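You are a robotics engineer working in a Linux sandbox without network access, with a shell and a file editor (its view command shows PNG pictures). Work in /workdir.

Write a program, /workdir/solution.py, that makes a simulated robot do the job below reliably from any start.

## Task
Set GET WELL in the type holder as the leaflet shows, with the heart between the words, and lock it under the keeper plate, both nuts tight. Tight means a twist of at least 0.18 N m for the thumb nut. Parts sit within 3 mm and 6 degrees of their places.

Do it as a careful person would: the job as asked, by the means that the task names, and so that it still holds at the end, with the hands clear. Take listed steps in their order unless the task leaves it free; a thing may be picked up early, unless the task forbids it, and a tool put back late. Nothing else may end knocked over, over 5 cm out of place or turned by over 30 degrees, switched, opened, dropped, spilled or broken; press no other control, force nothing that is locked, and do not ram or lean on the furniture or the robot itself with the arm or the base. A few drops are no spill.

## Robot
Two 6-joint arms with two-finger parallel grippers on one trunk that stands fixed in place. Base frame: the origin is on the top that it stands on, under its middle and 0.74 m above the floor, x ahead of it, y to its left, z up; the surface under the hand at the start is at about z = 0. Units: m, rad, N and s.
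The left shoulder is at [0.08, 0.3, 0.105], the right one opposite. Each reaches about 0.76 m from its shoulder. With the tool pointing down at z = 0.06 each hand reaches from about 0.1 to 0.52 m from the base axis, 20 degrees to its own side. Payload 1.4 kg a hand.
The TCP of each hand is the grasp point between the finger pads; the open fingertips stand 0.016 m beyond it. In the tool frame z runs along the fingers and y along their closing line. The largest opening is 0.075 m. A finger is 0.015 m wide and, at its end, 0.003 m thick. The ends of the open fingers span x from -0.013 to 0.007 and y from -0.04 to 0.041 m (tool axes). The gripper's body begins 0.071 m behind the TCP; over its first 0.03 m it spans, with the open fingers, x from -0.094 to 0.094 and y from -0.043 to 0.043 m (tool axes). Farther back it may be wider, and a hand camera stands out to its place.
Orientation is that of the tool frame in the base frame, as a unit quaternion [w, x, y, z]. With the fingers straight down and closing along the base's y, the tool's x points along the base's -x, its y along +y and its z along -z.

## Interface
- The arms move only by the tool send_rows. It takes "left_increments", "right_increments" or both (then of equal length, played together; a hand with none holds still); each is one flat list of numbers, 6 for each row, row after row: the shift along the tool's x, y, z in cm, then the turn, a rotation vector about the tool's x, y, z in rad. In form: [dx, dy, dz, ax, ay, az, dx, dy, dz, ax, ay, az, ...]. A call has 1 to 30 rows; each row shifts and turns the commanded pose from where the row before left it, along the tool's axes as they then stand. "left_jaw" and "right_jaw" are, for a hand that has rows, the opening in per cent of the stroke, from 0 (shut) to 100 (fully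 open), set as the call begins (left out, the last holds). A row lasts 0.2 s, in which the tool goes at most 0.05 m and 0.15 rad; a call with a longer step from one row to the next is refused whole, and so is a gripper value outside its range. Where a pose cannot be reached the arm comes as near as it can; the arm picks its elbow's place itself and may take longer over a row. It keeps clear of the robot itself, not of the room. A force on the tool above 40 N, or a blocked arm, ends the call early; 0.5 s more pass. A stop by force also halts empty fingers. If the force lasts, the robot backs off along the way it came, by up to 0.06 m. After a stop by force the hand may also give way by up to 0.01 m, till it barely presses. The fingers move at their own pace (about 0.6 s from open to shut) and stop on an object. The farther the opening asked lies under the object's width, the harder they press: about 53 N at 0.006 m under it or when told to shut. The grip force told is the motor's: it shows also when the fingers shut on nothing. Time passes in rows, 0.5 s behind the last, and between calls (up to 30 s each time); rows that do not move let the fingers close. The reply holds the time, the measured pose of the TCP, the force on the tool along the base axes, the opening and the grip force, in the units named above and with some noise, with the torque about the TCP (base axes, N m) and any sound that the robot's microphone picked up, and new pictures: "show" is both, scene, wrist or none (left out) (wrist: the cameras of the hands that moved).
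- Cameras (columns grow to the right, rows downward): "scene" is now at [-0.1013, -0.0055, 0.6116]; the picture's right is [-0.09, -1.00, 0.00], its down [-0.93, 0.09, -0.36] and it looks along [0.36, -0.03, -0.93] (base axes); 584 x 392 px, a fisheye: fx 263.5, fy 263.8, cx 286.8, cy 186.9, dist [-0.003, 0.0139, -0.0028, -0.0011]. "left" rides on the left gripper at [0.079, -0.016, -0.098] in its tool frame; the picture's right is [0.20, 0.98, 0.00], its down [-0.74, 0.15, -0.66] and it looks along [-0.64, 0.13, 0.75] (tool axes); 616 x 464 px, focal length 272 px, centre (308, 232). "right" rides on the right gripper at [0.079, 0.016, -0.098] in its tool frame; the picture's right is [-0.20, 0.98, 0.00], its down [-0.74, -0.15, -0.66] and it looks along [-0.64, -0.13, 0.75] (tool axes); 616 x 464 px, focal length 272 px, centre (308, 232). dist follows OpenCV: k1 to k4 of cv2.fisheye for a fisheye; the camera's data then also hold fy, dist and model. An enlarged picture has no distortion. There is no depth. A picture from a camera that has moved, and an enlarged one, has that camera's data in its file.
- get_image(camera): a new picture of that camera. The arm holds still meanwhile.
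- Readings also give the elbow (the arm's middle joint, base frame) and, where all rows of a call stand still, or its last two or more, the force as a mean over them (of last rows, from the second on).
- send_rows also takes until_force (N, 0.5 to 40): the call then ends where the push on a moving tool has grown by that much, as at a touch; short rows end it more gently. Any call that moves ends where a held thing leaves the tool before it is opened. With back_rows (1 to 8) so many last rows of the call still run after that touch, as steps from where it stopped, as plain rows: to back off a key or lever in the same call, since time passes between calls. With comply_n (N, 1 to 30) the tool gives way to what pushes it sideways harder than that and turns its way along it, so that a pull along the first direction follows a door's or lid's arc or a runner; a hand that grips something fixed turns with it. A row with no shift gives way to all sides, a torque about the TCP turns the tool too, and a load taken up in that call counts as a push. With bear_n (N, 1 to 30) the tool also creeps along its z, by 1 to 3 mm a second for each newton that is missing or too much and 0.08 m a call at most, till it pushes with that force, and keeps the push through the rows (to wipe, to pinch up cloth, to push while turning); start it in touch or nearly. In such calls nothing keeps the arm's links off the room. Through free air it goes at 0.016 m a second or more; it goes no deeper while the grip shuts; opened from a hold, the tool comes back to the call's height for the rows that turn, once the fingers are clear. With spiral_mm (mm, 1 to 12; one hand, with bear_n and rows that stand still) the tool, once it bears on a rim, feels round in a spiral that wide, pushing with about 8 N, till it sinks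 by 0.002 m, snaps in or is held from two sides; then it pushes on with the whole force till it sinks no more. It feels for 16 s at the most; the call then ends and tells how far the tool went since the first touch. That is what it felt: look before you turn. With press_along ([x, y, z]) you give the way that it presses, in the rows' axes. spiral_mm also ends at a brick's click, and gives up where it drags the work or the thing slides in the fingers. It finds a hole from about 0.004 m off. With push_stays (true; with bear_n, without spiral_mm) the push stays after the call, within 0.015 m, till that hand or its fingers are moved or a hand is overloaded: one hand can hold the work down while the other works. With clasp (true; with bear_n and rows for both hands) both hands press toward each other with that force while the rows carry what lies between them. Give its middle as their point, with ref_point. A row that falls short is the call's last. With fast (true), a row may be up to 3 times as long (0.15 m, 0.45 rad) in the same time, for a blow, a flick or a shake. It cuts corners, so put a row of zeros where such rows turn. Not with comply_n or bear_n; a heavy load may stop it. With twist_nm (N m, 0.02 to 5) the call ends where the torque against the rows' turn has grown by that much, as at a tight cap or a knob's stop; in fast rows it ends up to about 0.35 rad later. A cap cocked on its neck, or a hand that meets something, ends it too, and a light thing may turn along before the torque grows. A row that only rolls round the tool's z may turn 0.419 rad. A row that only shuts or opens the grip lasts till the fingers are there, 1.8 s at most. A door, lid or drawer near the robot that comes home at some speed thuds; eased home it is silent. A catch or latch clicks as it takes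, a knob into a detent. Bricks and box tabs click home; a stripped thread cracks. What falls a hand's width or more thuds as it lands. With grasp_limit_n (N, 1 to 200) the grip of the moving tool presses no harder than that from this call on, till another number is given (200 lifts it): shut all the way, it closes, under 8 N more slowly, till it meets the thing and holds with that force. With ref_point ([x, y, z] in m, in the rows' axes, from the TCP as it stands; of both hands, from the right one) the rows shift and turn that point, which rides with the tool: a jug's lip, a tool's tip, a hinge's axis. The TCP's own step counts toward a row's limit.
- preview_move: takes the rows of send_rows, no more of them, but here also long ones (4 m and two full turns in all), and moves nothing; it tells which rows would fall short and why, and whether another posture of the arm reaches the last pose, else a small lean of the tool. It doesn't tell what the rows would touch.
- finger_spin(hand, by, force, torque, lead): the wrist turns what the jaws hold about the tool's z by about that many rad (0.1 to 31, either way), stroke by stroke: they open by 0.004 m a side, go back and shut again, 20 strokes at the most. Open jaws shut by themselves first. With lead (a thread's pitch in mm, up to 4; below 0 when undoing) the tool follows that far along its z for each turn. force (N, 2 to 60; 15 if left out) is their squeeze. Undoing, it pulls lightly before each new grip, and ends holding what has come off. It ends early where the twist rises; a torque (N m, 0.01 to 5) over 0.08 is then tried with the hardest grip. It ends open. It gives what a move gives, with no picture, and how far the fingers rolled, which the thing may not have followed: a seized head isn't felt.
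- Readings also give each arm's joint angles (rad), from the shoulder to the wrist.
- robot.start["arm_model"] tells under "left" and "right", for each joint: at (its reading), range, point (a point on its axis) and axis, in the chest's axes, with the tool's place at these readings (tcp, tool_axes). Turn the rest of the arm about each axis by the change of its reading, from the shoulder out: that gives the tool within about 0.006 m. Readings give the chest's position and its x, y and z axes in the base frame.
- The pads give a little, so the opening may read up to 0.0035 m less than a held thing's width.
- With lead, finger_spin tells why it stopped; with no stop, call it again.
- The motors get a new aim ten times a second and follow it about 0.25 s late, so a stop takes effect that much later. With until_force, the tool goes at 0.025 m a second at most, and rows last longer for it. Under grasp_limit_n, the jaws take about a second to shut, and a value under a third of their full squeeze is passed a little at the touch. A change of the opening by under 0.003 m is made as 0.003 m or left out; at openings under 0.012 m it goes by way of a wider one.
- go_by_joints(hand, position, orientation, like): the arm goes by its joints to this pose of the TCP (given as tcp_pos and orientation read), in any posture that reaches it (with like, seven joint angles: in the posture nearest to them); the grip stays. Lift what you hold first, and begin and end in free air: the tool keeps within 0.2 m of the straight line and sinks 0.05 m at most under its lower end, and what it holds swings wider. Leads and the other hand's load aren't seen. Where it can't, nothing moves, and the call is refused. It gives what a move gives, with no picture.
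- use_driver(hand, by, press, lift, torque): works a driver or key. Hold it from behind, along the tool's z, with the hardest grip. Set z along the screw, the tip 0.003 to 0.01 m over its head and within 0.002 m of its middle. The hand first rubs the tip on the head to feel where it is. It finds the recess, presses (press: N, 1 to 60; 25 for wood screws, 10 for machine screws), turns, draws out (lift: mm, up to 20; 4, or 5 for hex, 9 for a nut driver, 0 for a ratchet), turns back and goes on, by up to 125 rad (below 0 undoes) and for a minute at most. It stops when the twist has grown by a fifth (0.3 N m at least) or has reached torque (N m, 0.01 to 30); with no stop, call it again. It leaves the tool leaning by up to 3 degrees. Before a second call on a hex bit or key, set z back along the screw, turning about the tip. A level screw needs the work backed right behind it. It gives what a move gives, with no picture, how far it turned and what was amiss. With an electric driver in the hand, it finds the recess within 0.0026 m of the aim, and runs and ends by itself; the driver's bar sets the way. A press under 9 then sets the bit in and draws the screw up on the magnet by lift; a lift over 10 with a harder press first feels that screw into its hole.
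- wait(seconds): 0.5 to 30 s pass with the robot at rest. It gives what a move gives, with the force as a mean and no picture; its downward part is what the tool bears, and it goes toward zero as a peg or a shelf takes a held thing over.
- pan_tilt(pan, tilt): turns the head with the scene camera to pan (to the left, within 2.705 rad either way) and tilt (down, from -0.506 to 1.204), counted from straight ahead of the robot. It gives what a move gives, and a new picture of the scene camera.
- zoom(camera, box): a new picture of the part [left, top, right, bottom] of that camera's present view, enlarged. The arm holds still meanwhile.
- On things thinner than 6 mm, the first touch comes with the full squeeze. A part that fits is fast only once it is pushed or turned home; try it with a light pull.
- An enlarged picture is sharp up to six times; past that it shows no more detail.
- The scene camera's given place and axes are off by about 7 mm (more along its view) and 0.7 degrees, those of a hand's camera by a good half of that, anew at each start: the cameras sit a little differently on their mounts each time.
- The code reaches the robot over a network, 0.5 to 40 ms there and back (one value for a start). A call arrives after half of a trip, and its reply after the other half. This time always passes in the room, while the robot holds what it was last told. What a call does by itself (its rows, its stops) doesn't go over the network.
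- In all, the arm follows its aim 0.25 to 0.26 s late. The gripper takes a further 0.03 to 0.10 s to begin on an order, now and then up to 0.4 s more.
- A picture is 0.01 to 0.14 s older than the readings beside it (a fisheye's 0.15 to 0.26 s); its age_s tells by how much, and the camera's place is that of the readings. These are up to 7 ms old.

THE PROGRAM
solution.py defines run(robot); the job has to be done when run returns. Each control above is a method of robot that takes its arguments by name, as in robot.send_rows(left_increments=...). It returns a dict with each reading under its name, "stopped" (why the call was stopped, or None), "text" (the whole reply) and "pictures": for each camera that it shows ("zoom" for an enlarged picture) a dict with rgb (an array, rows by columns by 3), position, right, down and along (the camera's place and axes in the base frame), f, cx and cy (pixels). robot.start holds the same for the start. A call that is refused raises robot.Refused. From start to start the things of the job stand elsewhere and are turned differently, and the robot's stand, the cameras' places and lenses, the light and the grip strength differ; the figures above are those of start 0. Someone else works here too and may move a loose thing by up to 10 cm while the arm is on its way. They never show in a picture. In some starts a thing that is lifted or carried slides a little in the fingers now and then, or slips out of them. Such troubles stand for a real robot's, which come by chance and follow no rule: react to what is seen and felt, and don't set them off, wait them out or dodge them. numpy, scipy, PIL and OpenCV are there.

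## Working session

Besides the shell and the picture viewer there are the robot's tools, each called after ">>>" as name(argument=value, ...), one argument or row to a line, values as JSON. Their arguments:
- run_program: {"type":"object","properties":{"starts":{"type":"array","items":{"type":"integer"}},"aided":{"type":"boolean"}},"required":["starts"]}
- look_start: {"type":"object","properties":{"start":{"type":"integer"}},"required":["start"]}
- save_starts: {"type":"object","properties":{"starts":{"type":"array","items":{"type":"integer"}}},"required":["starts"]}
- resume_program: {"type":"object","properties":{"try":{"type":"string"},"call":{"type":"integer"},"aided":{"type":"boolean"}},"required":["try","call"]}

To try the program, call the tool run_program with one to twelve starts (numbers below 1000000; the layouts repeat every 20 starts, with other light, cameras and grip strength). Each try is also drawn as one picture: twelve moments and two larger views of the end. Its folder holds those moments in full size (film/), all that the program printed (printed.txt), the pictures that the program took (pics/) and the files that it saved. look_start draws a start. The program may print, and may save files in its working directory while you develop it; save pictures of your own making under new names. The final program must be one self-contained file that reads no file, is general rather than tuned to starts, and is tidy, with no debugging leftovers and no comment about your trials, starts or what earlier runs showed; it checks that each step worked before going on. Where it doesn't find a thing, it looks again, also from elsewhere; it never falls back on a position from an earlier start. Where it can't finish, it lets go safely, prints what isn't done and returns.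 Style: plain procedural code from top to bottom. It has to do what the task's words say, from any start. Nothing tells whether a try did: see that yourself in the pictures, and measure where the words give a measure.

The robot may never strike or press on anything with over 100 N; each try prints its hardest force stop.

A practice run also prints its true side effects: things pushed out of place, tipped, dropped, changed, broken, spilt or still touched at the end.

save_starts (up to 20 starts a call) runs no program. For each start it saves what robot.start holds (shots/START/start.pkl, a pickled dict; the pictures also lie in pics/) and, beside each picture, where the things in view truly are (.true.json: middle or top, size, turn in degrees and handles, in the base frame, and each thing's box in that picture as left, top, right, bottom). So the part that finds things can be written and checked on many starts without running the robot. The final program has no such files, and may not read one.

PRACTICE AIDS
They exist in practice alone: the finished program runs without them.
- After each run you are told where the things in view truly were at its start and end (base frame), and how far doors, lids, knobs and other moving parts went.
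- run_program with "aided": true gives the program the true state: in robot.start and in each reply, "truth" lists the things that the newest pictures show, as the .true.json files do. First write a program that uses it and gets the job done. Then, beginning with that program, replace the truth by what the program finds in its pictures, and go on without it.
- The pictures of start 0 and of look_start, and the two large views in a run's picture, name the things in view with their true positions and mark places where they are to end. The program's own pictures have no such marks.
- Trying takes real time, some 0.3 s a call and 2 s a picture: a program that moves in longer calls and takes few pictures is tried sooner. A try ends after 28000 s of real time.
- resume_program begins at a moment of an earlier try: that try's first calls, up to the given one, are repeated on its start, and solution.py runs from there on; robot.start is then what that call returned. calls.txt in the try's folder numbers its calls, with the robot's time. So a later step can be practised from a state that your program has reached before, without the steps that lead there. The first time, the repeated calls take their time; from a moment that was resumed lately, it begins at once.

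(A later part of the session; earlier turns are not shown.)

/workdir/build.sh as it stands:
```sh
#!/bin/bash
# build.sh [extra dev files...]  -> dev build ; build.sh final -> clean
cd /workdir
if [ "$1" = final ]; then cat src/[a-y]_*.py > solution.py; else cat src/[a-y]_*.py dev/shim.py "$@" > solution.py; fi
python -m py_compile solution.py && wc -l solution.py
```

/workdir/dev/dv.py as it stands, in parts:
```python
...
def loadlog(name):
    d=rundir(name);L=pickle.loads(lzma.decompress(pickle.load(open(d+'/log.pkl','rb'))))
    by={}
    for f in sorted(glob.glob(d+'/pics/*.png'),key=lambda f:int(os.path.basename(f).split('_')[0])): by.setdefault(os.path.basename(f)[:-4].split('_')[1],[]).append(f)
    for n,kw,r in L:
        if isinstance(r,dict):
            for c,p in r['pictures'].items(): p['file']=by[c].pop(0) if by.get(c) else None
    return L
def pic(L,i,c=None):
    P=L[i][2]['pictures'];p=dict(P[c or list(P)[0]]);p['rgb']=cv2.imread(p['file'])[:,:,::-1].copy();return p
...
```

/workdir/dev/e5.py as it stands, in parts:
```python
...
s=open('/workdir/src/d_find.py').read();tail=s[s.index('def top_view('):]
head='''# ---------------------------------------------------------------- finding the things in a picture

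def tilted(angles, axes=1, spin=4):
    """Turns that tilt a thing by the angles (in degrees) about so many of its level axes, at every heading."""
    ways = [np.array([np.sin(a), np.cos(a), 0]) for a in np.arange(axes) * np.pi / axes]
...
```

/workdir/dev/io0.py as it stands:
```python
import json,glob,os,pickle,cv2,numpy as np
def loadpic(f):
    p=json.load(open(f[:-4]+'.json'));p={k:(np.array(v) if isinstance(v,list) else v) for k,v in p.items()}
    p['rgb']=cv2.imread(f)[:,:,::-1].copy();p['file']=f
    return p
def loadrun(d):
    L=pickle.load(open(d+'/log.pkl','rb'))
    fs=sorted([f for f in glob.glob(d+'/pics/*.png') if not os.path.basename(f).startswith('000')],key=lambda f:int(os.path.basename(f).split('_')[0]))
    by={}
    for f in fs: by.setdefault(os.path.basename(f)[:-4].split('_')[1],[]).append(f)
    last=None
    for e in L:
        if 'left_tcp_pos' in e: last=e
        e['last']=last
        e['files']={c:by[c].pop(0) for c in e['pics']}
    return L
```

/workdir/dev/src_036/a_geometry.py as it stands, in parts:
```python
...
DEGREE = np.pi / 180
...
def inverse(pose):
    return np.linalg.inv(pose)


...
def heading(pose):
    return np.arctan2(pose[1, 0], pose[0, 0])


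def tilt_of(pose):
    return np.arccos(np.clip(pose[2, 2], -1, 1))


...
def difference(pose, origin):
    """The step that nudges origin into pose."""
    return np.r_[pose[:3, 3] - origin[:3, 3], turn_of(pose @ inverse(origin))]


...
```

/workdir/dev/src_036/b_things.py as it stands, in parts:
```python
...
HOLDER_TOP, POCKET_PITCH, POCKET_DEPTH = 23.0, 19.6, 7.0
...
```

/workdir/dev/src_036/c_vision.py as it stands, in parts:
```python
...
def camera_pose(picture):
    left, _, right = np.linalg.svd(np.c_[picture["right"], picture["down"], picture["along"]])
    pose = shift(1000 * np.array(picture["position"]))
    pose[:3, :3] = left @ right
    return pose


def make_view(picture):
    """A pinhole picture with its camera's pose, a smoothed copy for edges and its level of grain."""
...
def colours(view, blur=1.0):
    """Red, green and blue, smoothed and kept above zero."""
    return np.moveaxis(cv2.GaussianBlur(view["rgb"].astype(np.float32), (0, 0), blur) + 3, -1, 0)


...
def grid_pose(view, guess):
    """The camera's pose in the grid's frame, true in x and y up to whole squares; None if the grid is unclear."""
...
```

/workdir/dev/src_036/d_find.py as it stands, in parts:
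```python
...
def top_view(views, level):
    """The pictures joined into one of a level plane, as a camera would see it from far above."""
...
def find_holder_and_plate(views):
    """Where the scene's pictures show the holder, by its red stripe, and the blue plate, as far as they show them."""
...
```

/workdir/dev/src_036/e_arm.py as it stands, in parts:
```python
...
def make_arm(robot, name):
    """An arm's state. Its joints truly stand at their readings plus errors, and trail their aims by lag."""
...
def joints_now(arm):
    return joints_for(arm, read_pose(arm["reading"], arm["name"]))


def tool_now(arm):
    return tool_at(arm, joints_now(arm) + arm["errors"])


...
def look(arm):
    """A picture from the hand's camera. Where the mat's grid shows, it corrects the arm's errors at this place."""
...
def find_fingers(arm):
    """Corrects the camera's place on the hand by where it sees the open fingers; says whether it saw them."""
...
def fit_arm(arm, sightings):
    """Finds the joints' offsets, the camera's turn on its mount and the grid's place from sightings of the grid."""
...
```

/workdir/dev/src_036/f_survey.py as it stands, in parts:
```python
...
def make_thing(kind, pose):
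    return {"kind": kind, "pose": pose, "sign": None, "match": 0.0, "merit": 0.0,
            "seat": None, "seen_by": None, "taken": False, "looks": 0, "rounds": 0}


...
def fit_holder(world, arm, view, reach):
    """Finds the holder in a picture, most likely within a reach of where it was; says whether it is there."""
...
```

```bash
cd /workdir && python - <<'E'
import cv2,numpy as np
ims=[]
for i in (637,640,643,646,649,652):
    im=cv2.imread('runs/036_start147/pics/%d_right.png'%i);cv2.putText(im,str(i),(5,22),0,0.8,(0,0,255),2);ims.append(im)
cv2.imwrite('/tmp/a.png',np.vstack([np.hstack(ims[:3]),np.hstack(ims[3:])]))
E
cat dev/dv.py; cat dev/w1.py; cat runs/036_start147/pics/637_right.json
```

```text
import glob,os,sys,json,pickle
for f in sorted(glob.glob('/workdir/src/[a-y]_*.py')): exec(compile(open(f).read(),f,'exec'))
sys.path.append('/workdir');from mont import mont
from io0 import loadpic,loadrun
np.set_printoptions(precision=3,suppress=True,linewidth=170)
def V(f):
    if not f.startswith('/'): f=glob.glob('/workdir/runs/'+f.split(':')[0]+'*/pics/'+f.split(':')[1]+'*.png')[-1]
    v=make_view(loadpic(f));v['file']=f;return v
def draw(v,items,s=2,crop=None,gamma=0.7):
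    im=cv2.resize((255*(v['rgb'][:,:,::-1]/255.)**gamma).astype('u1'),None,fx=s,fy=s,interpolation=cv2.INTER_CUBIC)
    for k,P in enumerate(items):
        for u,w in (project(v,P[:,:3])+.5)*s-.5:
            if 1<u<im.shape[1]-2 and 1<w<im.shape[0]-2: im[int(round(w)),int(round(u))-1:int(round(u))+1]=[(255,0,255),(255,255,0),(0,0,255),(0,255,0)][k%4]
    if crop is not None:
        c=(project(v,crop[0])*s).astype(int);h=crop[1];im=cv2.copyMakeBorder(im,h,h,h,h,0)[max(0,c[1]):max(0,c[1])+2*h,max(0,c[0]):max(0,c[0])+2*h]
    return im
def bundle(obs,model,par,fixed,widths=(3,2,2,1.5,1.5,1,1,.8,.8),damp=3.):
    """obs: dicts view,pose,spread,(others),(key),(arg); poses sharing key are one"""
    names=[k for k in par if k not in fixed];K=len(names);keys=sorted({o.setdefault('key',i) for i,o in enumerate(obs)},key=str)
    for o in obs: o.setdefault('about',o['pose'])
    for wd in widths:
        H=np.zeros((K+6*len(keys),)*2);b=np.zeros(len(H));sc=[]
        for o in obs:
            v=o['view'];arg=o.get('arg',());M=model(par,*arg);E=M['edges'];vis=visible_edges(v,M,o['pose'],o.get('others',()))
            ok=(E[:,None,:6]==vis[None,:,:6]).all(2).any(1)
            e=placed(o['pose'],E[ok]);w_=max(.7,wd*v['f']/900);n,m,w=nearest_edges(v,e,w_);p0=project(v,e[:,:3])
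            J=np.zeros((len(m),len(H)));i=K+6*keys.index(o['key'])
            for k in range(K): J[:,k]=((project(v,apply(o['pose'],model({**par,names[k]:par[names[k]]+1e-4},*arg)['edges'][ok,:3]))-p0)*n).sum(1)/1e-4
            for k in range(6): J[:,i+k]=((project(v,apply(nudged(o['pose'],np.eye(6)[k]*1e-5),E[ok,:3]))-p0)*n).sum(1)/1e-5
            W=w/(1+(m/w_)**2)**2;H+=(J.T*W)@J;b+=(J.T*W)@m;F=1/np.square(o['spread'],dtype=float);H[i:i+6,i:i+6]+=np.diag(F);b[i:i+6]+=F*difference(o['about'],o['pose'])
            sc.append(np.mean(w*np.exp(-.5*m*m)))
        dx=np.linalg.solve(H+np.diag([damp]*K+[1e-6]*6*len(keys)),b)
        for k in range(K): par[names[k]]+=dx[k]
        for o in obs: i=K+6*keys.index(o['key']);o['pose']=nudged(o['pose'],dx[i:i+6])
    print(np.round(sc,2));print({k:round(float(v),2) for k,v in par.items()})
def tool_read(r,h):
    q=r[h+'_orientation'];T=shift(1000*np.array(r[h+'_tcp_pos']));T[:3,:3]=Rotation.from_quat([*q[1:],q[0]]).as_matrix();return T
import lzma
def rundir(name): return glob.glob('/workdir/runs/'+name)[0] if '*' in name else '/workdir/runs/'+name
def loadlog(name):
    d=rundir(name);L=pickle.loads(lzma.decompress(pickle.load(open(d+'/log.pkl','rb'))))
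    by={}
    for f in sorted(glob.glob(d+'/pics/*.png'),key=lambda f:int(os.path.basename(f).split('_')[0])): by.setdefault(os.path.basename(f)[:-4].split('_')[1],[]).append(f)
    for n,kw,r in L:
        if isinstance(r,dict):
            for c,p in r['pictures'].items(): p['file']=by[c].pop(0) if by.get(c) else None
    return L
def pic(L,i,c=None):
    P=L[i][2]['pictures'];p=dict(P[c or list(P)[0]]);p['rgb']=cv2.imread(p['file'])[:,:,::-1].copy();return p
def truth0(s):
    th={}
    for c in ['scene','left','right']:
        for t in json.load(open(f'/workdir/shots/{s%20}/pics/000_{c}.true.json'))['things']: th[(t['name'],tuple(t['centre']))]=t
    return list(th.values())
def tn(t): return '%s:%s'%(t['kind'],t['sign'])
def _tl(w): return ['%s%s %.2f/%.2f %s%s%s'%(t['sign'] or t['kind'],'' if tilt_of(t['pose'])<.1 else '/t%d'%(tilt_of(t['pose'])/DEGREE),t['match'],t['merit'],middle_of(t).round().astype(int),'!' if t['seen_by'] else '','T' if t['taken'] else '') for t in w['things'] if t['seat'] is None]
_LT=[]
def _things(w,tag):
    l=_tl(w);new=[x for x in l if x not in _LT];_LT[:]=l
    if new or tag=='survey': say(tag,' | '.join(l if tag=='survey' else new))
watch('survey',lambda r,n,w:(_things(w,'survey'),say('shift',w['scene_shift'][:3,3])))
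watch('look_about',lambda r,n,w,a,*k:_things(w,'  about'))
SC=[]
def _sc(name):
    f=globals()[name]
    def g(view,shape,*a,**k):
        r=f(view,shape,*a,**k);SC.append(([n for n in SHAPES if SHAPES[n] is shape]+['?'])[0][0]+'%.2f'%r[1]);return r
    globals()[name]=g
_sc('fit_edges');_sc('search_edges')
def sc(n=4):
    r=' '.join(SC[-n:]);SC.clear();return r
watch('find_holder',lambda r,n,w:say('holder',ps(w['holder']['pose']),n))
watch('choose_grip',lambda r,n,w,t,s:say('grip',tn(t),ps(t['pose']),*(['NONE'] if r is None else [r[0]['name'],'w',r[1]['width'],'set' if any(r[1] is g for g in SETTING_GRIPS[t['kind']]) else 'relay','lean %.0f'%(lean_of(t['pose']@r[1]['tool'])/DEGREE),'play',r[2]]),'calls',n))
watch('find_again',lambda r,n,w,a,t,v:say(' found',r,tn(t),ps(t['pose']),'s %.2f m %.2f %.2f'%(t.get('score',0),t.get('merit',0),t['match'])))
watch('study',lambda r,n,w,t:say(' studied',tn(t),n))
def hs(t):
    off=inverse(t['grip']['tool'])@inverse(t['held']);return 'held off %s %s'%(off[:3,3].round(1),(turn_of(off)/DEGREE).round(1))
watch('pick_up',lambda r,n,w,a,t,g,p:say(' picked',n,'gap %.1f'%gap_now(a),hs(t),t['seen_held'],sc(3)))
watch('choose_spot',lambda r,n,w,a,s:say(' spot',ps(r)))
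watch('lay_down',lambda r,n,w,a,s:say(' laid',n))
def _si(r,n,w,a,s,reach):
    R=w['holder']['pose'][:3,:3];d=r@R
    say('  sight',(d.mean(0) if len(d)>2 else d.ravel()).round(1),'max %.1f'%length(r[:,:2]).max(),hs(a['load']),ps(w['holder']['pose']),sc(3),'F',a['reading'][a['name']+'_force'])
watch('sight',_si)
watch('sits_right',lambda r,n,w,a,t,s:say(' sits',r,tn(t),dd(inverse(w['holder']['pose'])@t['pose'],s),sc(3)))
watch('free_hands',lambda r,n,w:say('freed',w['fallen'] and ps(w['fallen']['pose'])))
watch('fit_arm',lambda r,n,arm,S:say('calibrated',arm['name'],arm['offsets']*1e3,arm['mount'][:3,3],'grid',ps(arm['grid']),len(S)))
watch('turn_nut',lambda r,n,w,a,s,o:say('  turn',r,'h %.1f'%(s[2,3]-11),'T',a['reading'][a['name']+'_ft_torque'],'gf',a['reading'][a['name']+'_gripper_force'],'roll %.2f'%polar(a,tool_now(a))[5]))
watch('draw_tight',lambda r,n,w,a,s:say('  tight',r,n,'h %.1f'%(s[2,3]-11),[e[2][a['name']+'_ft_torque'][2] for e in LOG[-n:]]))
MV=[]
watch('move_to',lambda r,n,a,t,within=1.0,points=HAND_POINTS,**k:(MV.append(n),say('   move_to off',n,'%.1f/%.1f'%(farthest(tool_now(a),t,points),within),'elbow %.2f'%joints_now(a)[2]) if farthest(tool_now(a),t,points)>within+1 else 0))[ WARN:0@0.010] global loadsave.cpp:275 findDecoder imread_('runs/036_start147/pics/637_right.png'): can't open/read file: check file path/integrity
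[ WARN:0@0.010] global loadsave.cpp:275 findDecoder imread_('runs/036_start147/pics/640_right.png'): can't open/read file: check file path/integrity
[ WARN:0@0.010] global loadsave.cpp:275 findDecoder imread_('runs/036_start147/pics/643_right.png'): can't open/read file: check file path/integrity
[ WARN:0@0.010] global loadsave.cpp:275 findDecoder imread_('runs/036_start147/pics/646_right.png'): can't open/read file: check file path/integrity
[ WARN:0@0.010] global loadsave.cpp:275 findDecoder imread_('runs/036_start147/pics/649_right.png'): can't open/read file: check file path/integrity
[ WARN:0@0.010] global loadsave.cpp:275 findDecoder imread_('runs/036_start147/pics/652_right.png'): can't open/read file: check file path/integrity
Traceback (most recent call last):
  File "<stdin>", line 5, in <module>
cv2.error: OpenCV(4.12.0) :-1: error: (-5:Bad argument) in function 'imwrite'
> Overload resolution failed:
>  - img data type = object is not supported
>  - Expected Ptr<cv::UMat> for argument 'img'

cat: runs/036_start147/pics/637_right.json: No such file or directory
```

View /tmp/a.png

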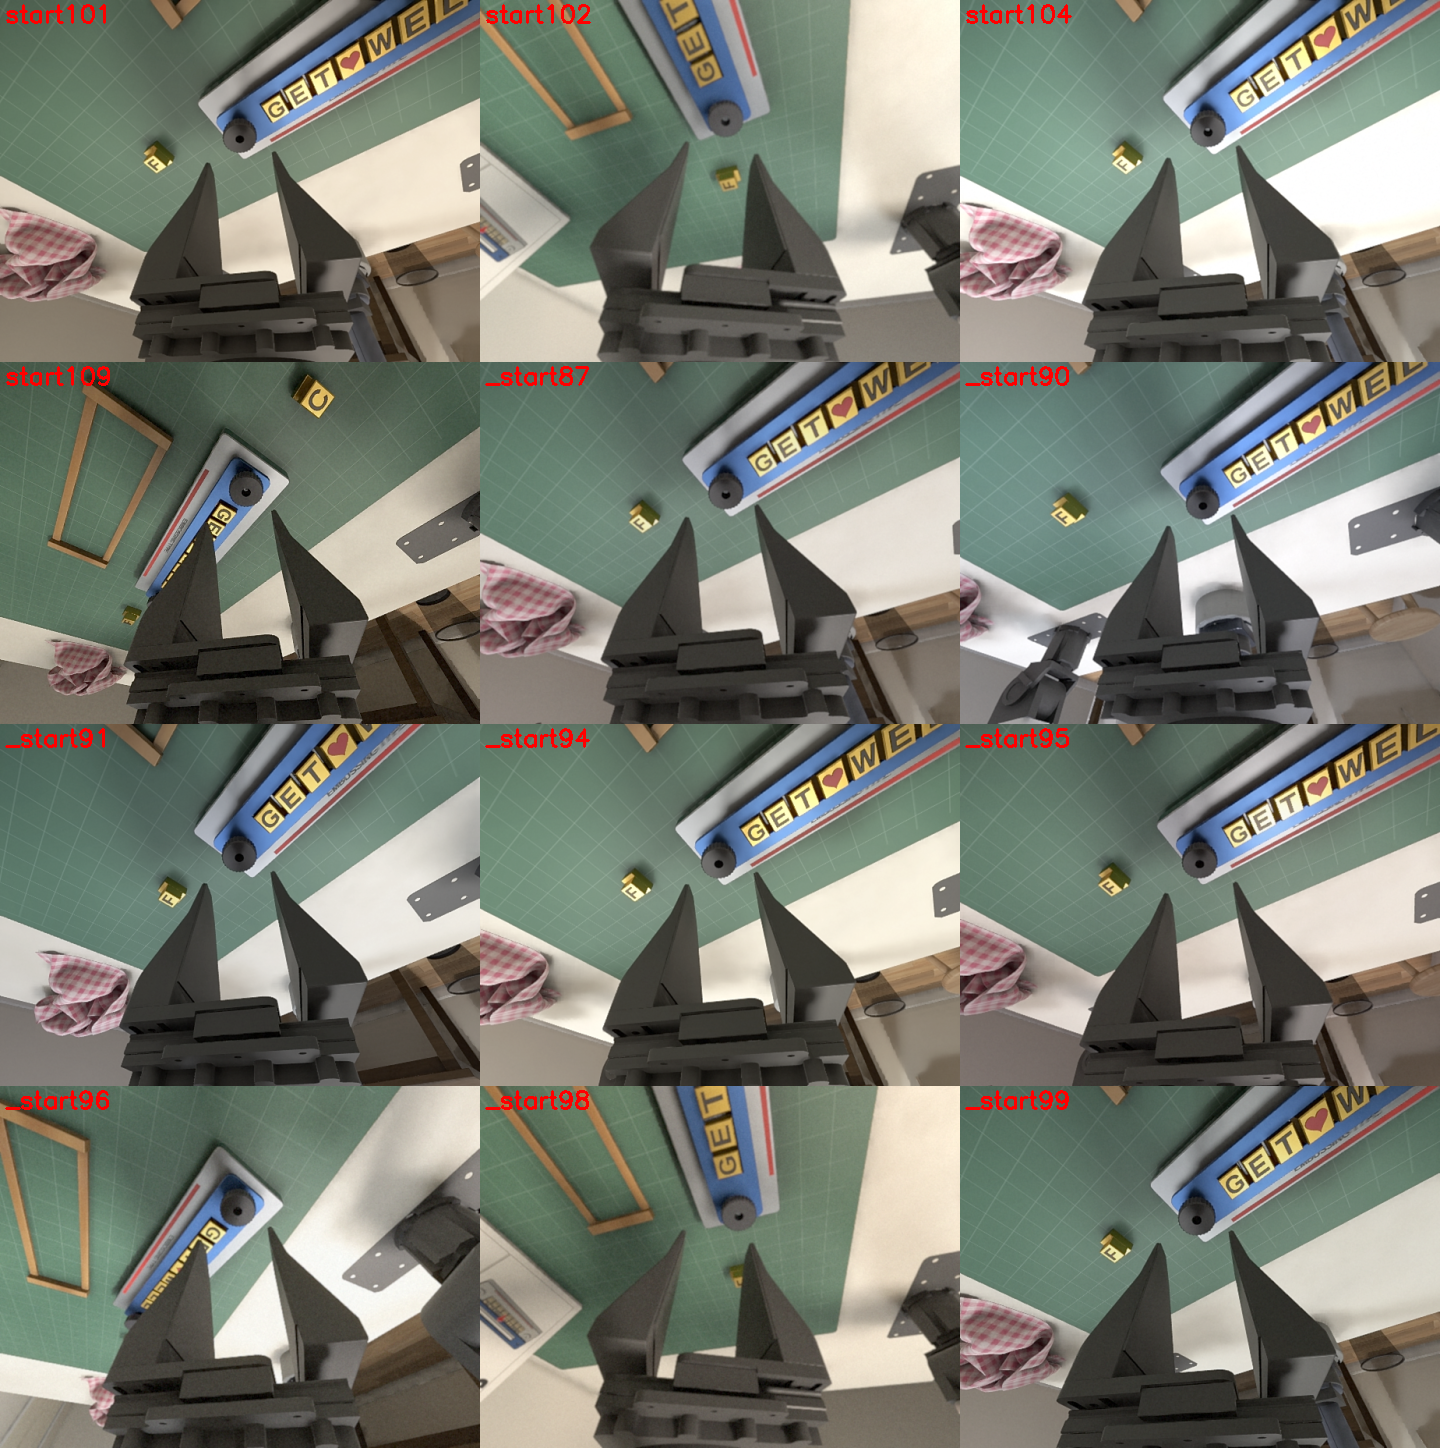

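```bash
cd /workdir && ls runs/036_start147/pics/*.png | sed 's/.*\///' | sort -n | tail -50 | tr '\n' ' '; python - <<'E'
import cv2,numpy as np,glob,os
d='runs/036_start147/'
calls=[l.split() for l in open(d+'calls.txt') if l[0].isdigit()]
gi=[int(c[0]) for c in calls if c[-1]=='get_image']
fs=sorted([f for f in glob.glob(d+'pics/*.png') if f.endswith(('left.png','right.png')) and not os.path.basename(f).startswith('000')],key=lambda f:int(os.path.basename(f).split('_')[0]))
print(len(gi),len(fs));m=dict(zip(gi,fs))
ims=[]
for i in (637,640,643,646,649,652):
    print(i,m[i])
    im=cv2.imread(m[i]);cv2.putText(im,str(i),(5,22),0,0.8,(0,0,255),2);ims.append(im)
cv2.imwrite('/tmp/a.png',np.vstack([np.hstack(ims[:3]),np.hstack(ims[3:])]))
E
```

```text
669_right.png 670_zoom.png 672_right.png 673_zoom.png 675_right.png 676_zoom.png 679_right.png 683_right.png 686_right.png 690_right.png 693_right.png 697_right.png 700_right.png 703_right.png 707_right.png 710_scene.png 711_zoom.png 712_zoom.png 713_zoom.png 714_zoom.png 715_zoom.png 716_zoom.png 717_zoom.png 718_zoom.png 719_zoom.png 720_zoom.png 723_right.png 724_zoom.png 727_right.png 730_right.png 731_zoom.png 732_zoom.png 733_zoom.png 736_right.png 739_right.png 743_right.png 744_zoom.png 748_right.png 751_right.png 754_right.png 757_right.png 758_zoom.png 761_right.png 762_zoom.png 767_left.png 768_zoom.png 769_zoom.png 772_left.png 773_zoom.png 774_zoom.png 125 125
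637 runs/036_start147/pics/679_right.png
640 runs/036_start147/pics/683_right.png
643 runs/036_start147/pics/686_right.png
646 runs/036_start147/pics/690_right.png
649 runs/036_start147/pics/693_right.png
652 runs/036_start147/pics/697_right.png
```

View /tmp/a.png

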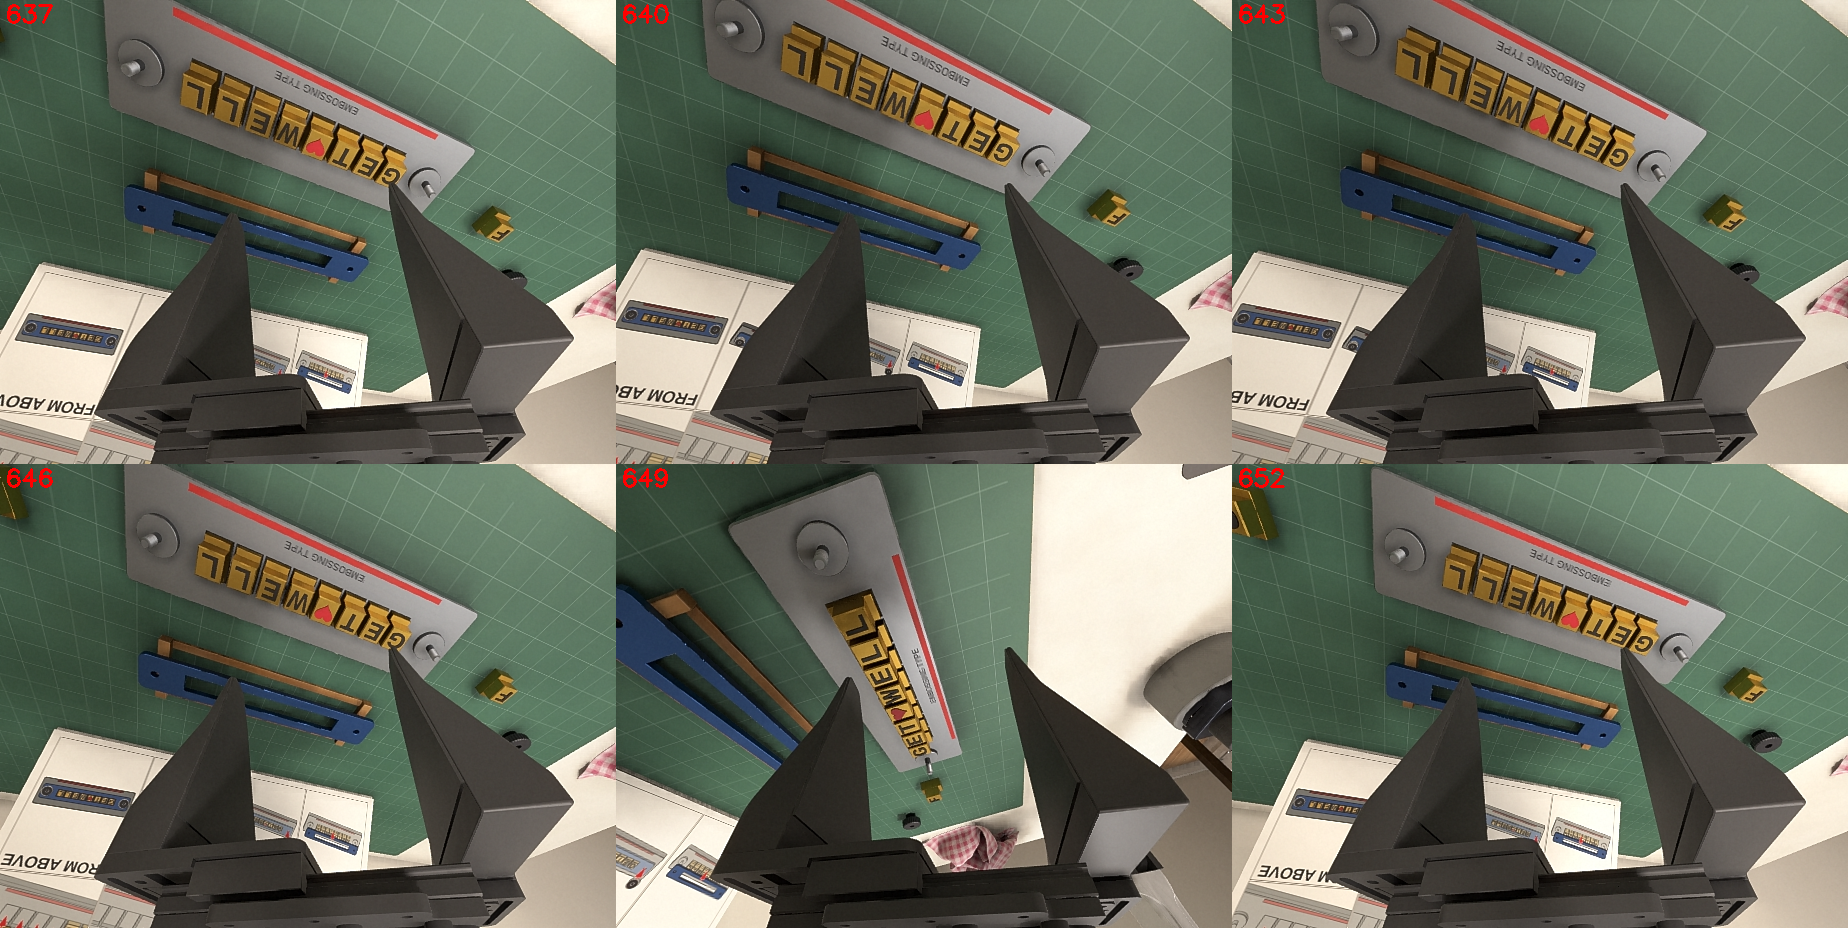

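```bash
cd /workdir && ./build.sh dev/w1.py
```

```text
2207 solution.py
```

>>> run_program(
  starts=[147,128],
)

```text
start 147: the program ran to its end; ended at 1392 s after 880 calls; force stops 0; side effects: none; picture: runs/037_start147/film.png
truly, at the start (base frame, m): type holder middle [0.302, -0.135, 0.026], turned -91.0 degrees; letter g block middle [0.196, 0.183, 0.019], turned -62.0 degrees; letter e block middle [0.351, -0.498, 0.019], turned -171.0 degrees; letter t block middle [0.251, 0.181, 0.019], turned -80.0 degrees; heart block middle [0.467, -0.42, 0.019], turned -83.0 degrees; letter w block middle [0.502, -0.348, 0.019], turned -86.0 degrees; letter e block middle [0.224, 0.079, 0.019], turned 58.0 degrees; letter l block middle [0.317, 0.214, 0.019], turned 150.0 degrees; keeper plate middle [0.422, -0.136, 0.018], turned -91.0 degrees; thumb nut middle [0.376, 0.151, 0.015], turned 41.0 degrees; thumb nut middle [0.38, -0.39, 0.015], turned -47.0 degrees; letter c block middle [0.314, -0.335, 0.019], turned -84.0 degrees; gingham middle [0.298, 0.414, 0.024], its own corners [[0.328, 0.511, 0.003], [0.226, 0.451, 0.001], [0.268, 0.474, 0.027], [0.417, 0.331, 0.001]], 22% lying open; plate rest middle [0.422, -0.136, 0.011], turned -91.0 degrees; project board middle [0.472, -0.137, 0.003], turned -91.0 degrees; letter f block middle [0.32, 0.065, 0.019], turned -91.0 degrees
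truly, at the end (base frame, m): type holder middle [0.302, -0.135, 0.026], turned -91.0 degrees; letter g block middle [0.303, -0.066, 0.029], turned -91.0 degrees; letter e block middle [0.301, -0.164, 0.029], turned -91.0 degrees; letter t block middle [0.302, -0.105, 0.029], turned -91.0 degrees; heart block middle [0.302, -0.125, 0.029], turned -91.0 degrees; letter w block middle [0.301, -0.145, 0.029], turned -91.0 degrees; letter e block middle [0.302, -0.086, 0.029], turned -91.0 degrees; letter l block middle [0.301, -0.184, 0.029], turned -91.0 degrees; letter l block middle [0.3, -0.203, 0.029], turned -91.0 degrees; keeper plate middle [0.301, -0.135, 0.031], turned -91.0 degrees; thumb nut middle [0.303, -0.031, 0.043], turned 81.0 degrees; thumb nut middle [0.3, -0.239, 0.043], turned 156.0 degrees; gingham middle [0.298, 0.414, 0.024], its own corners [[0.328, 0.511, 0.003], [0.226, 0.451, 0.001], [0.268, 0.474, 0.027], [0.417, 0.331, 0.001]], 22% lying open; letter c block middle [0.314, -0.335, 0.019], turned -84.0 degrees

start 128: the program ran to its end; ended at 1572 s after 1027 calls; force stops 0; side effects: none; picture: runs/037_start128/film.png
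truly, at the start (base frame, m): type holder middle [0.309, -0.176, 0.026], turned -97.0 degrees; letter g block middle [0.194, 0.214, 0.019], turned 112.0 degrees; letter e block middle [0.358, -0.463, 0.019], turned -79.0 degrees; letter t block middle [0.143, 0.051, 0.013], turned -54.0 degrees; letter w block middle [0.5, -0.338, 0.019], turned -147.0 degrees; letter e block middle [0.168, 0.142, 0.008], turned -30.0 degrees; letter l block middle [0.324, 0.023, 0.019], turned -86.0 degrees; keeper plate middle [0.425, -0.13, 0.018], turned -90.0 degrees; thumb nut middle [0.395, 0.14, 0.015], turned -90.0 degrees; thumb nut middle [0.395, -0.4, 0.015], turned -90.0 degrees; letter c block middle [0.32, -0.33, 0.019], turned -83.0 degrees; gingham middle [0.298, 0.414, 0.024], its own corners [[0.328, 0.511, 0.003], [0.226, 0.451, 0.001], [0.268, 0.474, 0.027], [0.417, 0.331, 0.001]], 22% lying open; plate rest middle [0.425, -0.13, 0.011], turned -90.0 degrees; project board middle [0.475, -0.13, 0.003], turned -90.0 degrees; letter f block middle [0.32, 0.07, 0.019], turned -90.0 degrees; leaflet middle [0.656, -0.13, 0.139], turned -90.0 degrees
truly, at the end (base frame, m): type holder middle [0.309, -0.176, 0.026], turned -97.0 degrees; letter g block middle [0.317, -0.107, 0.029], turned -97.0 degrees; letter e block middle [0.314, -0.127, 0.029], turned -97.0 degrees; letter t block middle [0.312, -0.147, 0.029], turned -97.0 degrees; heart block middle [0.31, -0.166, 0.029], turned -96.0 degrees; letter w block middle [0.307, -0.185, 0.029], turned -97.0 degrees; letter l block middle [0.303, -0.224, 0.029], turned -97.0 degrees; letter l block middle [0.301, -0.244, 0.029], turned -97.0 degrees; keeper plate middle [0.308, -0.175, 0.031], turned -96.0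 degrees; thumb nut middle [0.321, -0.072, 0.043], turned -141.0 degrees; thumb nut middle [0.297, -0.279, 0.043], turned -82.0 degrees; gingham middle [0.298, 0.414, 0.024], its own corners [[0.328, 0.511, 0.003], [0.226, 0.451, 0.001], [0.268, 0.474, 0.027], [0.417, 0.331, 0.001]], 22% lying open; letter c block middle [0.32, -0.33, 0.019], turned -83.0 degrees
```

```bash
cd /workdir && grep -v '^$' runs/037_start147/printed.txt | cut -c1-230 | head -30; echo ...; grep -n -i 'plate\|Trying' runs/037_start147/printed.txt | cut -c1-230; ls runs/036_start147/pics/*.png | sed 's/.*\///' | sort -n | head -90 | tr '\n' ' '; cat runs/036_start147/pics/679_right.json; head -130 runs/036_start147/calls.txt | awk '{printf "%s:%s ",$1,$4}'
```

```text
[18] calibrated left [  0.    -3.24  23.05  58.76  40.11 -52.87] [ 77.4  -17.57 -95.09] grid (3.8 -28.4 0.0 yaw -0.2 tilt 0.0) 7
[37] calibrated right [  0.    -2.91   4.03 -14.71 -12.83  -6.5 ] [ 76.6   14.42 -92.86] grid (-2.3 -31.3 0.0 yaw -0.8 tilt 0.0) 7
[53] holder (306.3 -135.5 23.0 yaw -90.9 tilt 0.2) 3
[53] survey holder 0.00/0.00 [ 306 -136   23]! | plate 0.00/0.00 [ 421 -136   18] | E 0.95/2.12 [ 355 -496   15] | L 0.97/2.20 [ 264 -450   18] | nut/t59 0.00/1.49 [ 343 -786   18] | E 0.96/2.25 [229  78  16] | T 0.97/2.24 [257 17
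[53] shift [12.   -5.01  0.  ]
[54] grip block:G (201.9 182.4 3.6 yaw -60.3 tilt 0.7) right w 16 relay lean 30 play 7.0 calls 1
[58]   about T 0.95/1.92 [255 182  19]! | G 0.88/1.91 [200 183  18]!
[58]  found True block:G (199.7 182.5 5.9 yaw -62.2 tilt 0.5) s 0.70 m 1.91 0.88
[72]    move_to off 5 3.6/1.0 elbow 1.22
[78]    move_to off 5 2.7/1.0 elbow 1.27
[81]  picked 23 gap 15.5 held off [2.8 0.2 2. ] [-0.   1.4  0.1] True b0.74 b0.70 b0.79
[82]  spot (247.0 19.1 5.1 yaw -30.0 tilt 0.4)
[89]  laid 8
[90] grip block:G (247.0 18.9 5.1 yaw -30.2 tilt 0.5) right w 18 set lean 1 play 7.0 calls 1
[95]   about E 0.91/2.32 [229  78  18]! | G 0.93/2.31 [247  17  18]!T | F 0.95/2.28 [324  64  18]!
[95]  found True block:G (247.0 17.1 6.1 yaw -29.9 tilt 0.1) s 0.91 m 2.31 0.93
[105]    move_to off 5 2.2/1.0 elbow 1.66
[111]  picked 16 gap 17.0 held off [0.2 0.2 0.2] [-0.   0.3  0. ] True b0.91 b0.90 b0.90
[114]   sight [  0.9  -1.  -32.5] max 1.5 held off [-0.   0.1  0.5] [0.  0.4 0.1] (306.3 -135.5 23.3 yaw -90.8 tilt 0.1) ?0.79 ?0.92 b0.94 F [-0.9, -0.5, -0.6]
[117]   sight [-2.1 -1.7 -8.7] max 2.8 held off [-0.   0.1  0.5] [0.1 0.3 0.1] (306.3 -135.5 23.2 yaw -90.8 tilt 0.1) ?0.85 ?0.92 b0.94 F [0.2, 0.4, 0.6]
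[120]   sight [-0.5 -0.1 -2.7] max 0.5 held off [-0.1  0.1  0.6] [0.1 0.2 0.2] (306.3 -135.5 23.2 yaw -90.8 tilt 0.1) ?0.86 ?0.89 b0.93 F [0.6, 0.2, 0.6]
[125]  sits True block:G [ 0.3  0.2 -0.1 -0.1 -0.1  0.1] ?0.84 ?0.87 b0.92
[126] grip block:E (228.7 78.0 6.2 yaw 58.2 tilt 0.1) right w 18 relay lean 12 play 7.0 calls 1
[129]   about E 0.93/2.32 [228  78  18]!
[129]  found True block:E (228.1 78.1 6.2 yaw 58.2 tilt 0.2) s 0.91 m 2.32 0.93
[140]  picked 11 gap 17.0 held off [1.1 0.1 0.5] [-0.2  0.2  0.1] True b0.90 b0.75 b0.89
[141]  spot (247.0 19.1 5.1 yaw 150.0 tilt 0.3)
[148]  laid 8
[149] grip block:E (247.0 19.0 5.1 yaw 150.1 tilt 0.2) right w 18 set lean 0 play 7.0 calls 1
[154]   about E 0.96/2.29 [248  20  18]!T
...
4:[53] survey holder 0.00/0.00 [ 306 -136   23]! | plate 0.00/0.00 [ 421 -136   18] | E 0.95/2.12 [ 355 -496   15] | L 0.97/2.20 [ 264 -450   18] | nut/t59 0.00/1.49 [ 343 -786   18] | E 0.96/2.25 [229  78  16] | T 0.97/2.24 [257 
118:[481]   about holder 0.00/0.00 [ 306 -136   23]! | plate 0.00/1.77 [ 426 -137   18]!
119:[481]  found True plate:None (426.2 -137.2 14.9 yaw 89.1 tilt 0.1) s 0.97 m 1.77 0.00
120:[481]  studied plate:None 3
121:[482] grip plate:None (426.2 -137.2 14.9 yaw -90.9 tilt 0.1) right w 40 set lean 0 play 7.0 calls 1
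122:[486]   about plate 0.00/1.74 [ 426 -137   18]! | nut/t92 0.00/1.39 [ 422 -195   16]
123:[486]  found True plate:None (426.3 -137.4 15.2 yaw -90.8 tilt 0.3) s 0.94 m 1.74 0.00
129:[506]  sits True plate:None [ 0.1 -0.3 -0.5  1.3  0.2  0. ] ?0.84 p0.95
141:Trying the left nut again, as the nut is not to be seen on its stud.
000_left.png 000_right.png 000_scene.png 006_zoom.png 007_left.png 010_left.png 012_left.png 015_left.png 017_left.png 020_left.png 022_left.png 028_zoom.png 029_right.png 031_right.png 034_right.png 036_right.png 039_right.png 041_right.png 044_right.png 046_right.png 050_scene.png 051_zoom.png 052_zoom.png 053_zoom.png 054_zoom.png 055_zoom.png 056_zoom.png 057_zoom.png 058_zoom.png 059_zoom.png 060_zoom.png 063_right.png 067_right.png 068_zoom.png 069_zoom.png 082_zoom.png 087_zoom.png 091_zoom.png 094_right.png 095_zoom.png 103_right.png 104_zoom.png 105_zoom.png 106_zoom.png 114_zoom.png 117_zoom.png 126_zoom.png 128_right.png 133_scene.png 134_zoom.png 135_zoom.png 136_zoom.png 137_zoom.png 138_zoom.png 139_zoom.png 140_zoom.png 141_zoom.png 142_zoom.png 143_zoom.png 146_right.png 149_right.png 150_zoom.png 152_right.png 153_zoom.png 155_right.png 156_zoom.png 158_right.png 159_zoom.png 162_right.png 163_zoom.png 165_right.png 166_zoom.png 168_right.png 169_zoom.png 171_right.png 172_zoom.png 175_right.png 176_zoom.png 178_right.png 179_zoom.png 181_right.png 182_zoom.png 184_right.png 185_zoom.png 187_right.png 188_zoom.png 191_right.png 192_zoom.png 194_right.png 195_zoom.png {"position": [0.2338, -0.1604, 0.2198], "right": [-0.3892, 0.9211, 0.0115], "down": [0.7064, 0.2904, 0.6455], "along": [0.5912, 0.2594, -0.7637], "f": 271.7, "cx": 308.0, "cy": 232.0, "age_s": 0.028}1:go_by_joints 2:go_by_joints 3:send_rows 4:send_rows 5:zoom 6:get_image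 7:send_rows 8:get_image 9:send_rows 10:get_image 11:send_rows 12:get_image 13:send_rows 14:get_image 15:send_rows 16:get_image 17:send_rows 18:get_image 19:send_rows 20:send_rows 21:send_rows 22:zoom 23:get_image 24:send_rows 25:get_image 26:send_rows 27:get_image 28:send_rows 29:get_image 30:send_rows 31:get_image 32:send_rows 33:get_image 34:send_rows 35:get_image 36:send_rows 37:get_image 38:send_rows 39:send_rows 40:pan_tilt 41:zoom 42:zoom 43:zoom 44:zoom 45:zoom 46:zoom 47:zoom 48:zoom 49:zoom 50:zoom 51:send_rows 52:get_image 53:preview_move 54:send_rows 55:get_image 56:zoom 57:zoom 58:send_rows 59:send_rows 60:send_rows 61:send_rows 62:send_rows 63:send_rows 64:send_rows 65:send_rows 66:send_rows 67:zoom 68:send_rows 69:send_rows 70:send_rows 71:send_rows 72:zoom 73:send_rows 74:send_rows 75:zoom 76:preview_move 77:send_rows 78:get_image 79:zoom 80:send_rows 81:send_rows 82:send_rows 83:send_rows 84:preview_move 85:send_rows 86:get_image 87:zoom 88:zoom 89:zoom 90:send_rows 91:send_rows 92:send_rows 93:send_rows 94:send_rows 95:send_rows 96:zoom 97:send_rows 98:send_rows 99:zoom 100:send_rows 101:send_rows 102:send_rows 103:send_rows 104:send_rows 105:send_rows 106:send_rows 107:zoom 108:send_rows 109:get_image 110:go_by_joints 111:send_rows 112:send_rows 113:pan_tilt 114:zoom 115:zoom 116:zoom 117:zoom 118:zoom 119:zoom 120:zoom 121:zoom 122:zoom 123:zoom 124:send_rows 125:send_rows 126:get_image 127:send_rows 128:get_image 129:zoom 130:send_rows 
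```

```bash
cd /workdir/dev && export OMP_NUM_THREADS=1 OPENBLAS_NUM_THREADS=1 && cat io0.py && cat > d13.py <<'E'
from dv import *
d='/workdir/runs/036_start147/pics/'
L=loadlog('037_start147')
class R: pass
r=R();r.start={**L[0][2],'pictures':{c:pic(L,0,c) for c in L[0][2]['pictures']}}
arm=make_arm(r,'right');m0=arm['mount'].copy()
def setpic(f):
    p=loadpic(d+f+'.png');T=camera_pose(p)@inverse(m0);q=Rotation.from_matrix(T[:3,:3]).as_quat()
    arm['reading']={'right_tcp_pos':T[:3,3]/1000,'right_orientation':[q[3],*q[:3]],'right_finger_gap':0.075};return p
class Rob:
    def get_image(s,camera): return {'pictures':{'right':s.p}}
    def zoom(s,**k): return {'pictures':{'zoom':s.p}}
rob=arm['robot']=Rob()
setpic('029_right');rob.p=loadpic(d+'028_zoom.png');print('fingers',find_fingers(arm),arm['mount'][:3,3])
S=[]
for f in (29,31,34,36,39,41,44,46):
    v=make_view(setpic('%03d_right'%f));seen=grid_pose(v,tool_now(arm)@arm['mount']);print(f,seen is not None and difference(seen,tool_now(arm)@arm['mount']))
    if seen is not None:S.append((joints_now(arm),seen))
fit_arm(arm,S);print(arm['offsets']*1e3,arm['grid'][:3,3],heading(arm['grid'])/DEGREE)
def lk(f):
    arm['errors']=arm['offsets'];rob.p=setpic(f);v=look(arm);print(f,'errors',(arm['errors']-arm['offsets'])*1e3);return v
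def ps(p): return '(%.1f %.1f %.1f yaw %.1f tilt %.1f)'%(*p[:3,3],heading(p)/DEGREE,tilt_of(p)/DEGREE)
if __name__=='__main__':
  for s0,h in ((51,'063_right'),(134,'146_right')):
    views=[make_view(loadpic(d+'%03d_zoom.png'%k)) for k in range(s0,s0+10)]
    shown=find_holder_and_plate(views);print({k:ps(p) for k,p in shown.items()})
    H=make_thing('holder',shown['holder']);w={'holder':H,'things':[H]}
    v=lk(h);print(fit_holder(w,arm,v,30),ps(H['pose']))
E
python d13.py
```

```text
import json,glob,os,pickle,cv2,numpy as np
def loadpic(f):
    p=json.load(open(f[:-4]+'.json'));p={k:(np.array(v) if isinstance(v,list) else v) for k,v in p.items()}
    p['rgb']=cv2.imread(f)[:,:,::-1].copy();p['file']=f
    return p
def loadrun(d):
    L=pickle.load(open(d+'/log.pkl','rb'))
    fs=sorted([f for f in glob.glob(d+'/pics/*.png') if not os.path.basename(f).startswith('000')],key=lambda f:int(os.path.basename(f).split('_')[0]))
    by={}
    for f in fs: by.setdefault(os.path.basename(f)[:-4].split('_')[1],[]).append(f)
    last=None
    for e in L:
        if 'left_tcp_pos' in e: last=e
        e['last']=last
        e['files']={c:by[c].pop(0) for c in e['pics']}
    return L
fingers True [ 76.419  14.114 -92.756]
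29 [-268.889  260.29    -0.767   -0.007   -0.019    0.004]
31 [-320.703   37.013   -0.343   -0.004   -0.014    0.005]
34 [-245.935   85.439   -1.615   -0.001   -0.018    0.003]
36 [-218.977  184.943   -1.318   -0.002   -0.027    0.004]
39 False
41 [-242.76   334.935   -0.305   -0.001   -0.021    0.012]
44 [-119.44   183.944   -2.137   -0.004   -0.023    0.006]
46 [-296.042  161.598   -0.035   -0.004   -0.02     0.008]
[  0.     -3.34    3.172 -13.415 -12.515  -5.804] [-1.45  18.938  0.   ] -0.8598348714889901
{'plate': '(408.8 -131.0 15.0 yaw 89.1 tilt 0.0)', 'holder': '(403.3 -138.6 23.0 yaw -91.0 tilt 0.0)'}
063_right errors [ 0.678 -3.357  3.391 -1.386  0.757 -0.484]
True (421.8 -153.2 22.0 yaw -90.1 tilt 0.2)
{'plate': '(408.9 -130.8 15.0 yaw 89.0 tilt 0.0)', 'holder': '(294.2 -130.5 23.0 yaw -90.9 tilt 0.0)'}
146_right errors [ 1.269 -1.021  1.621 -0.186  0.801 -0.883]
True (306.4 -135.4 23.1 yaw -90.9 tilt 0.2)
```

```bash
cd /workdir/dev && export OMP_NUM_THREADS=1 OPENBLAS_NUM_THREADS=1 && cat > d14.py <<'E'
from dv import *
d='/workdir/runs/036_start147/pics/'
views=[make_view(loadpic(d+'%03d_zoom.png'%k)) for k in range(51,61)]
top=top_view(views,HOLDER_TOP);red,green,blue=colours(top,0.5)
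m=(red > 1.45 * green) & (red > 1.35 * blue)
a=top['rgb'][:,:,::-1].copy();b=a.copy();b[m]=(255,0,255)
cv2.imwrite('/tmp/a.png',cv2.resize(np.vstack([a[40:240,150:420],b[40:240,150:420]]),None,fx=2.5,fy=2.5,interpolation=cv2.INTER_NEAREST))
E
python d14.py
```

```text
(no output)
```

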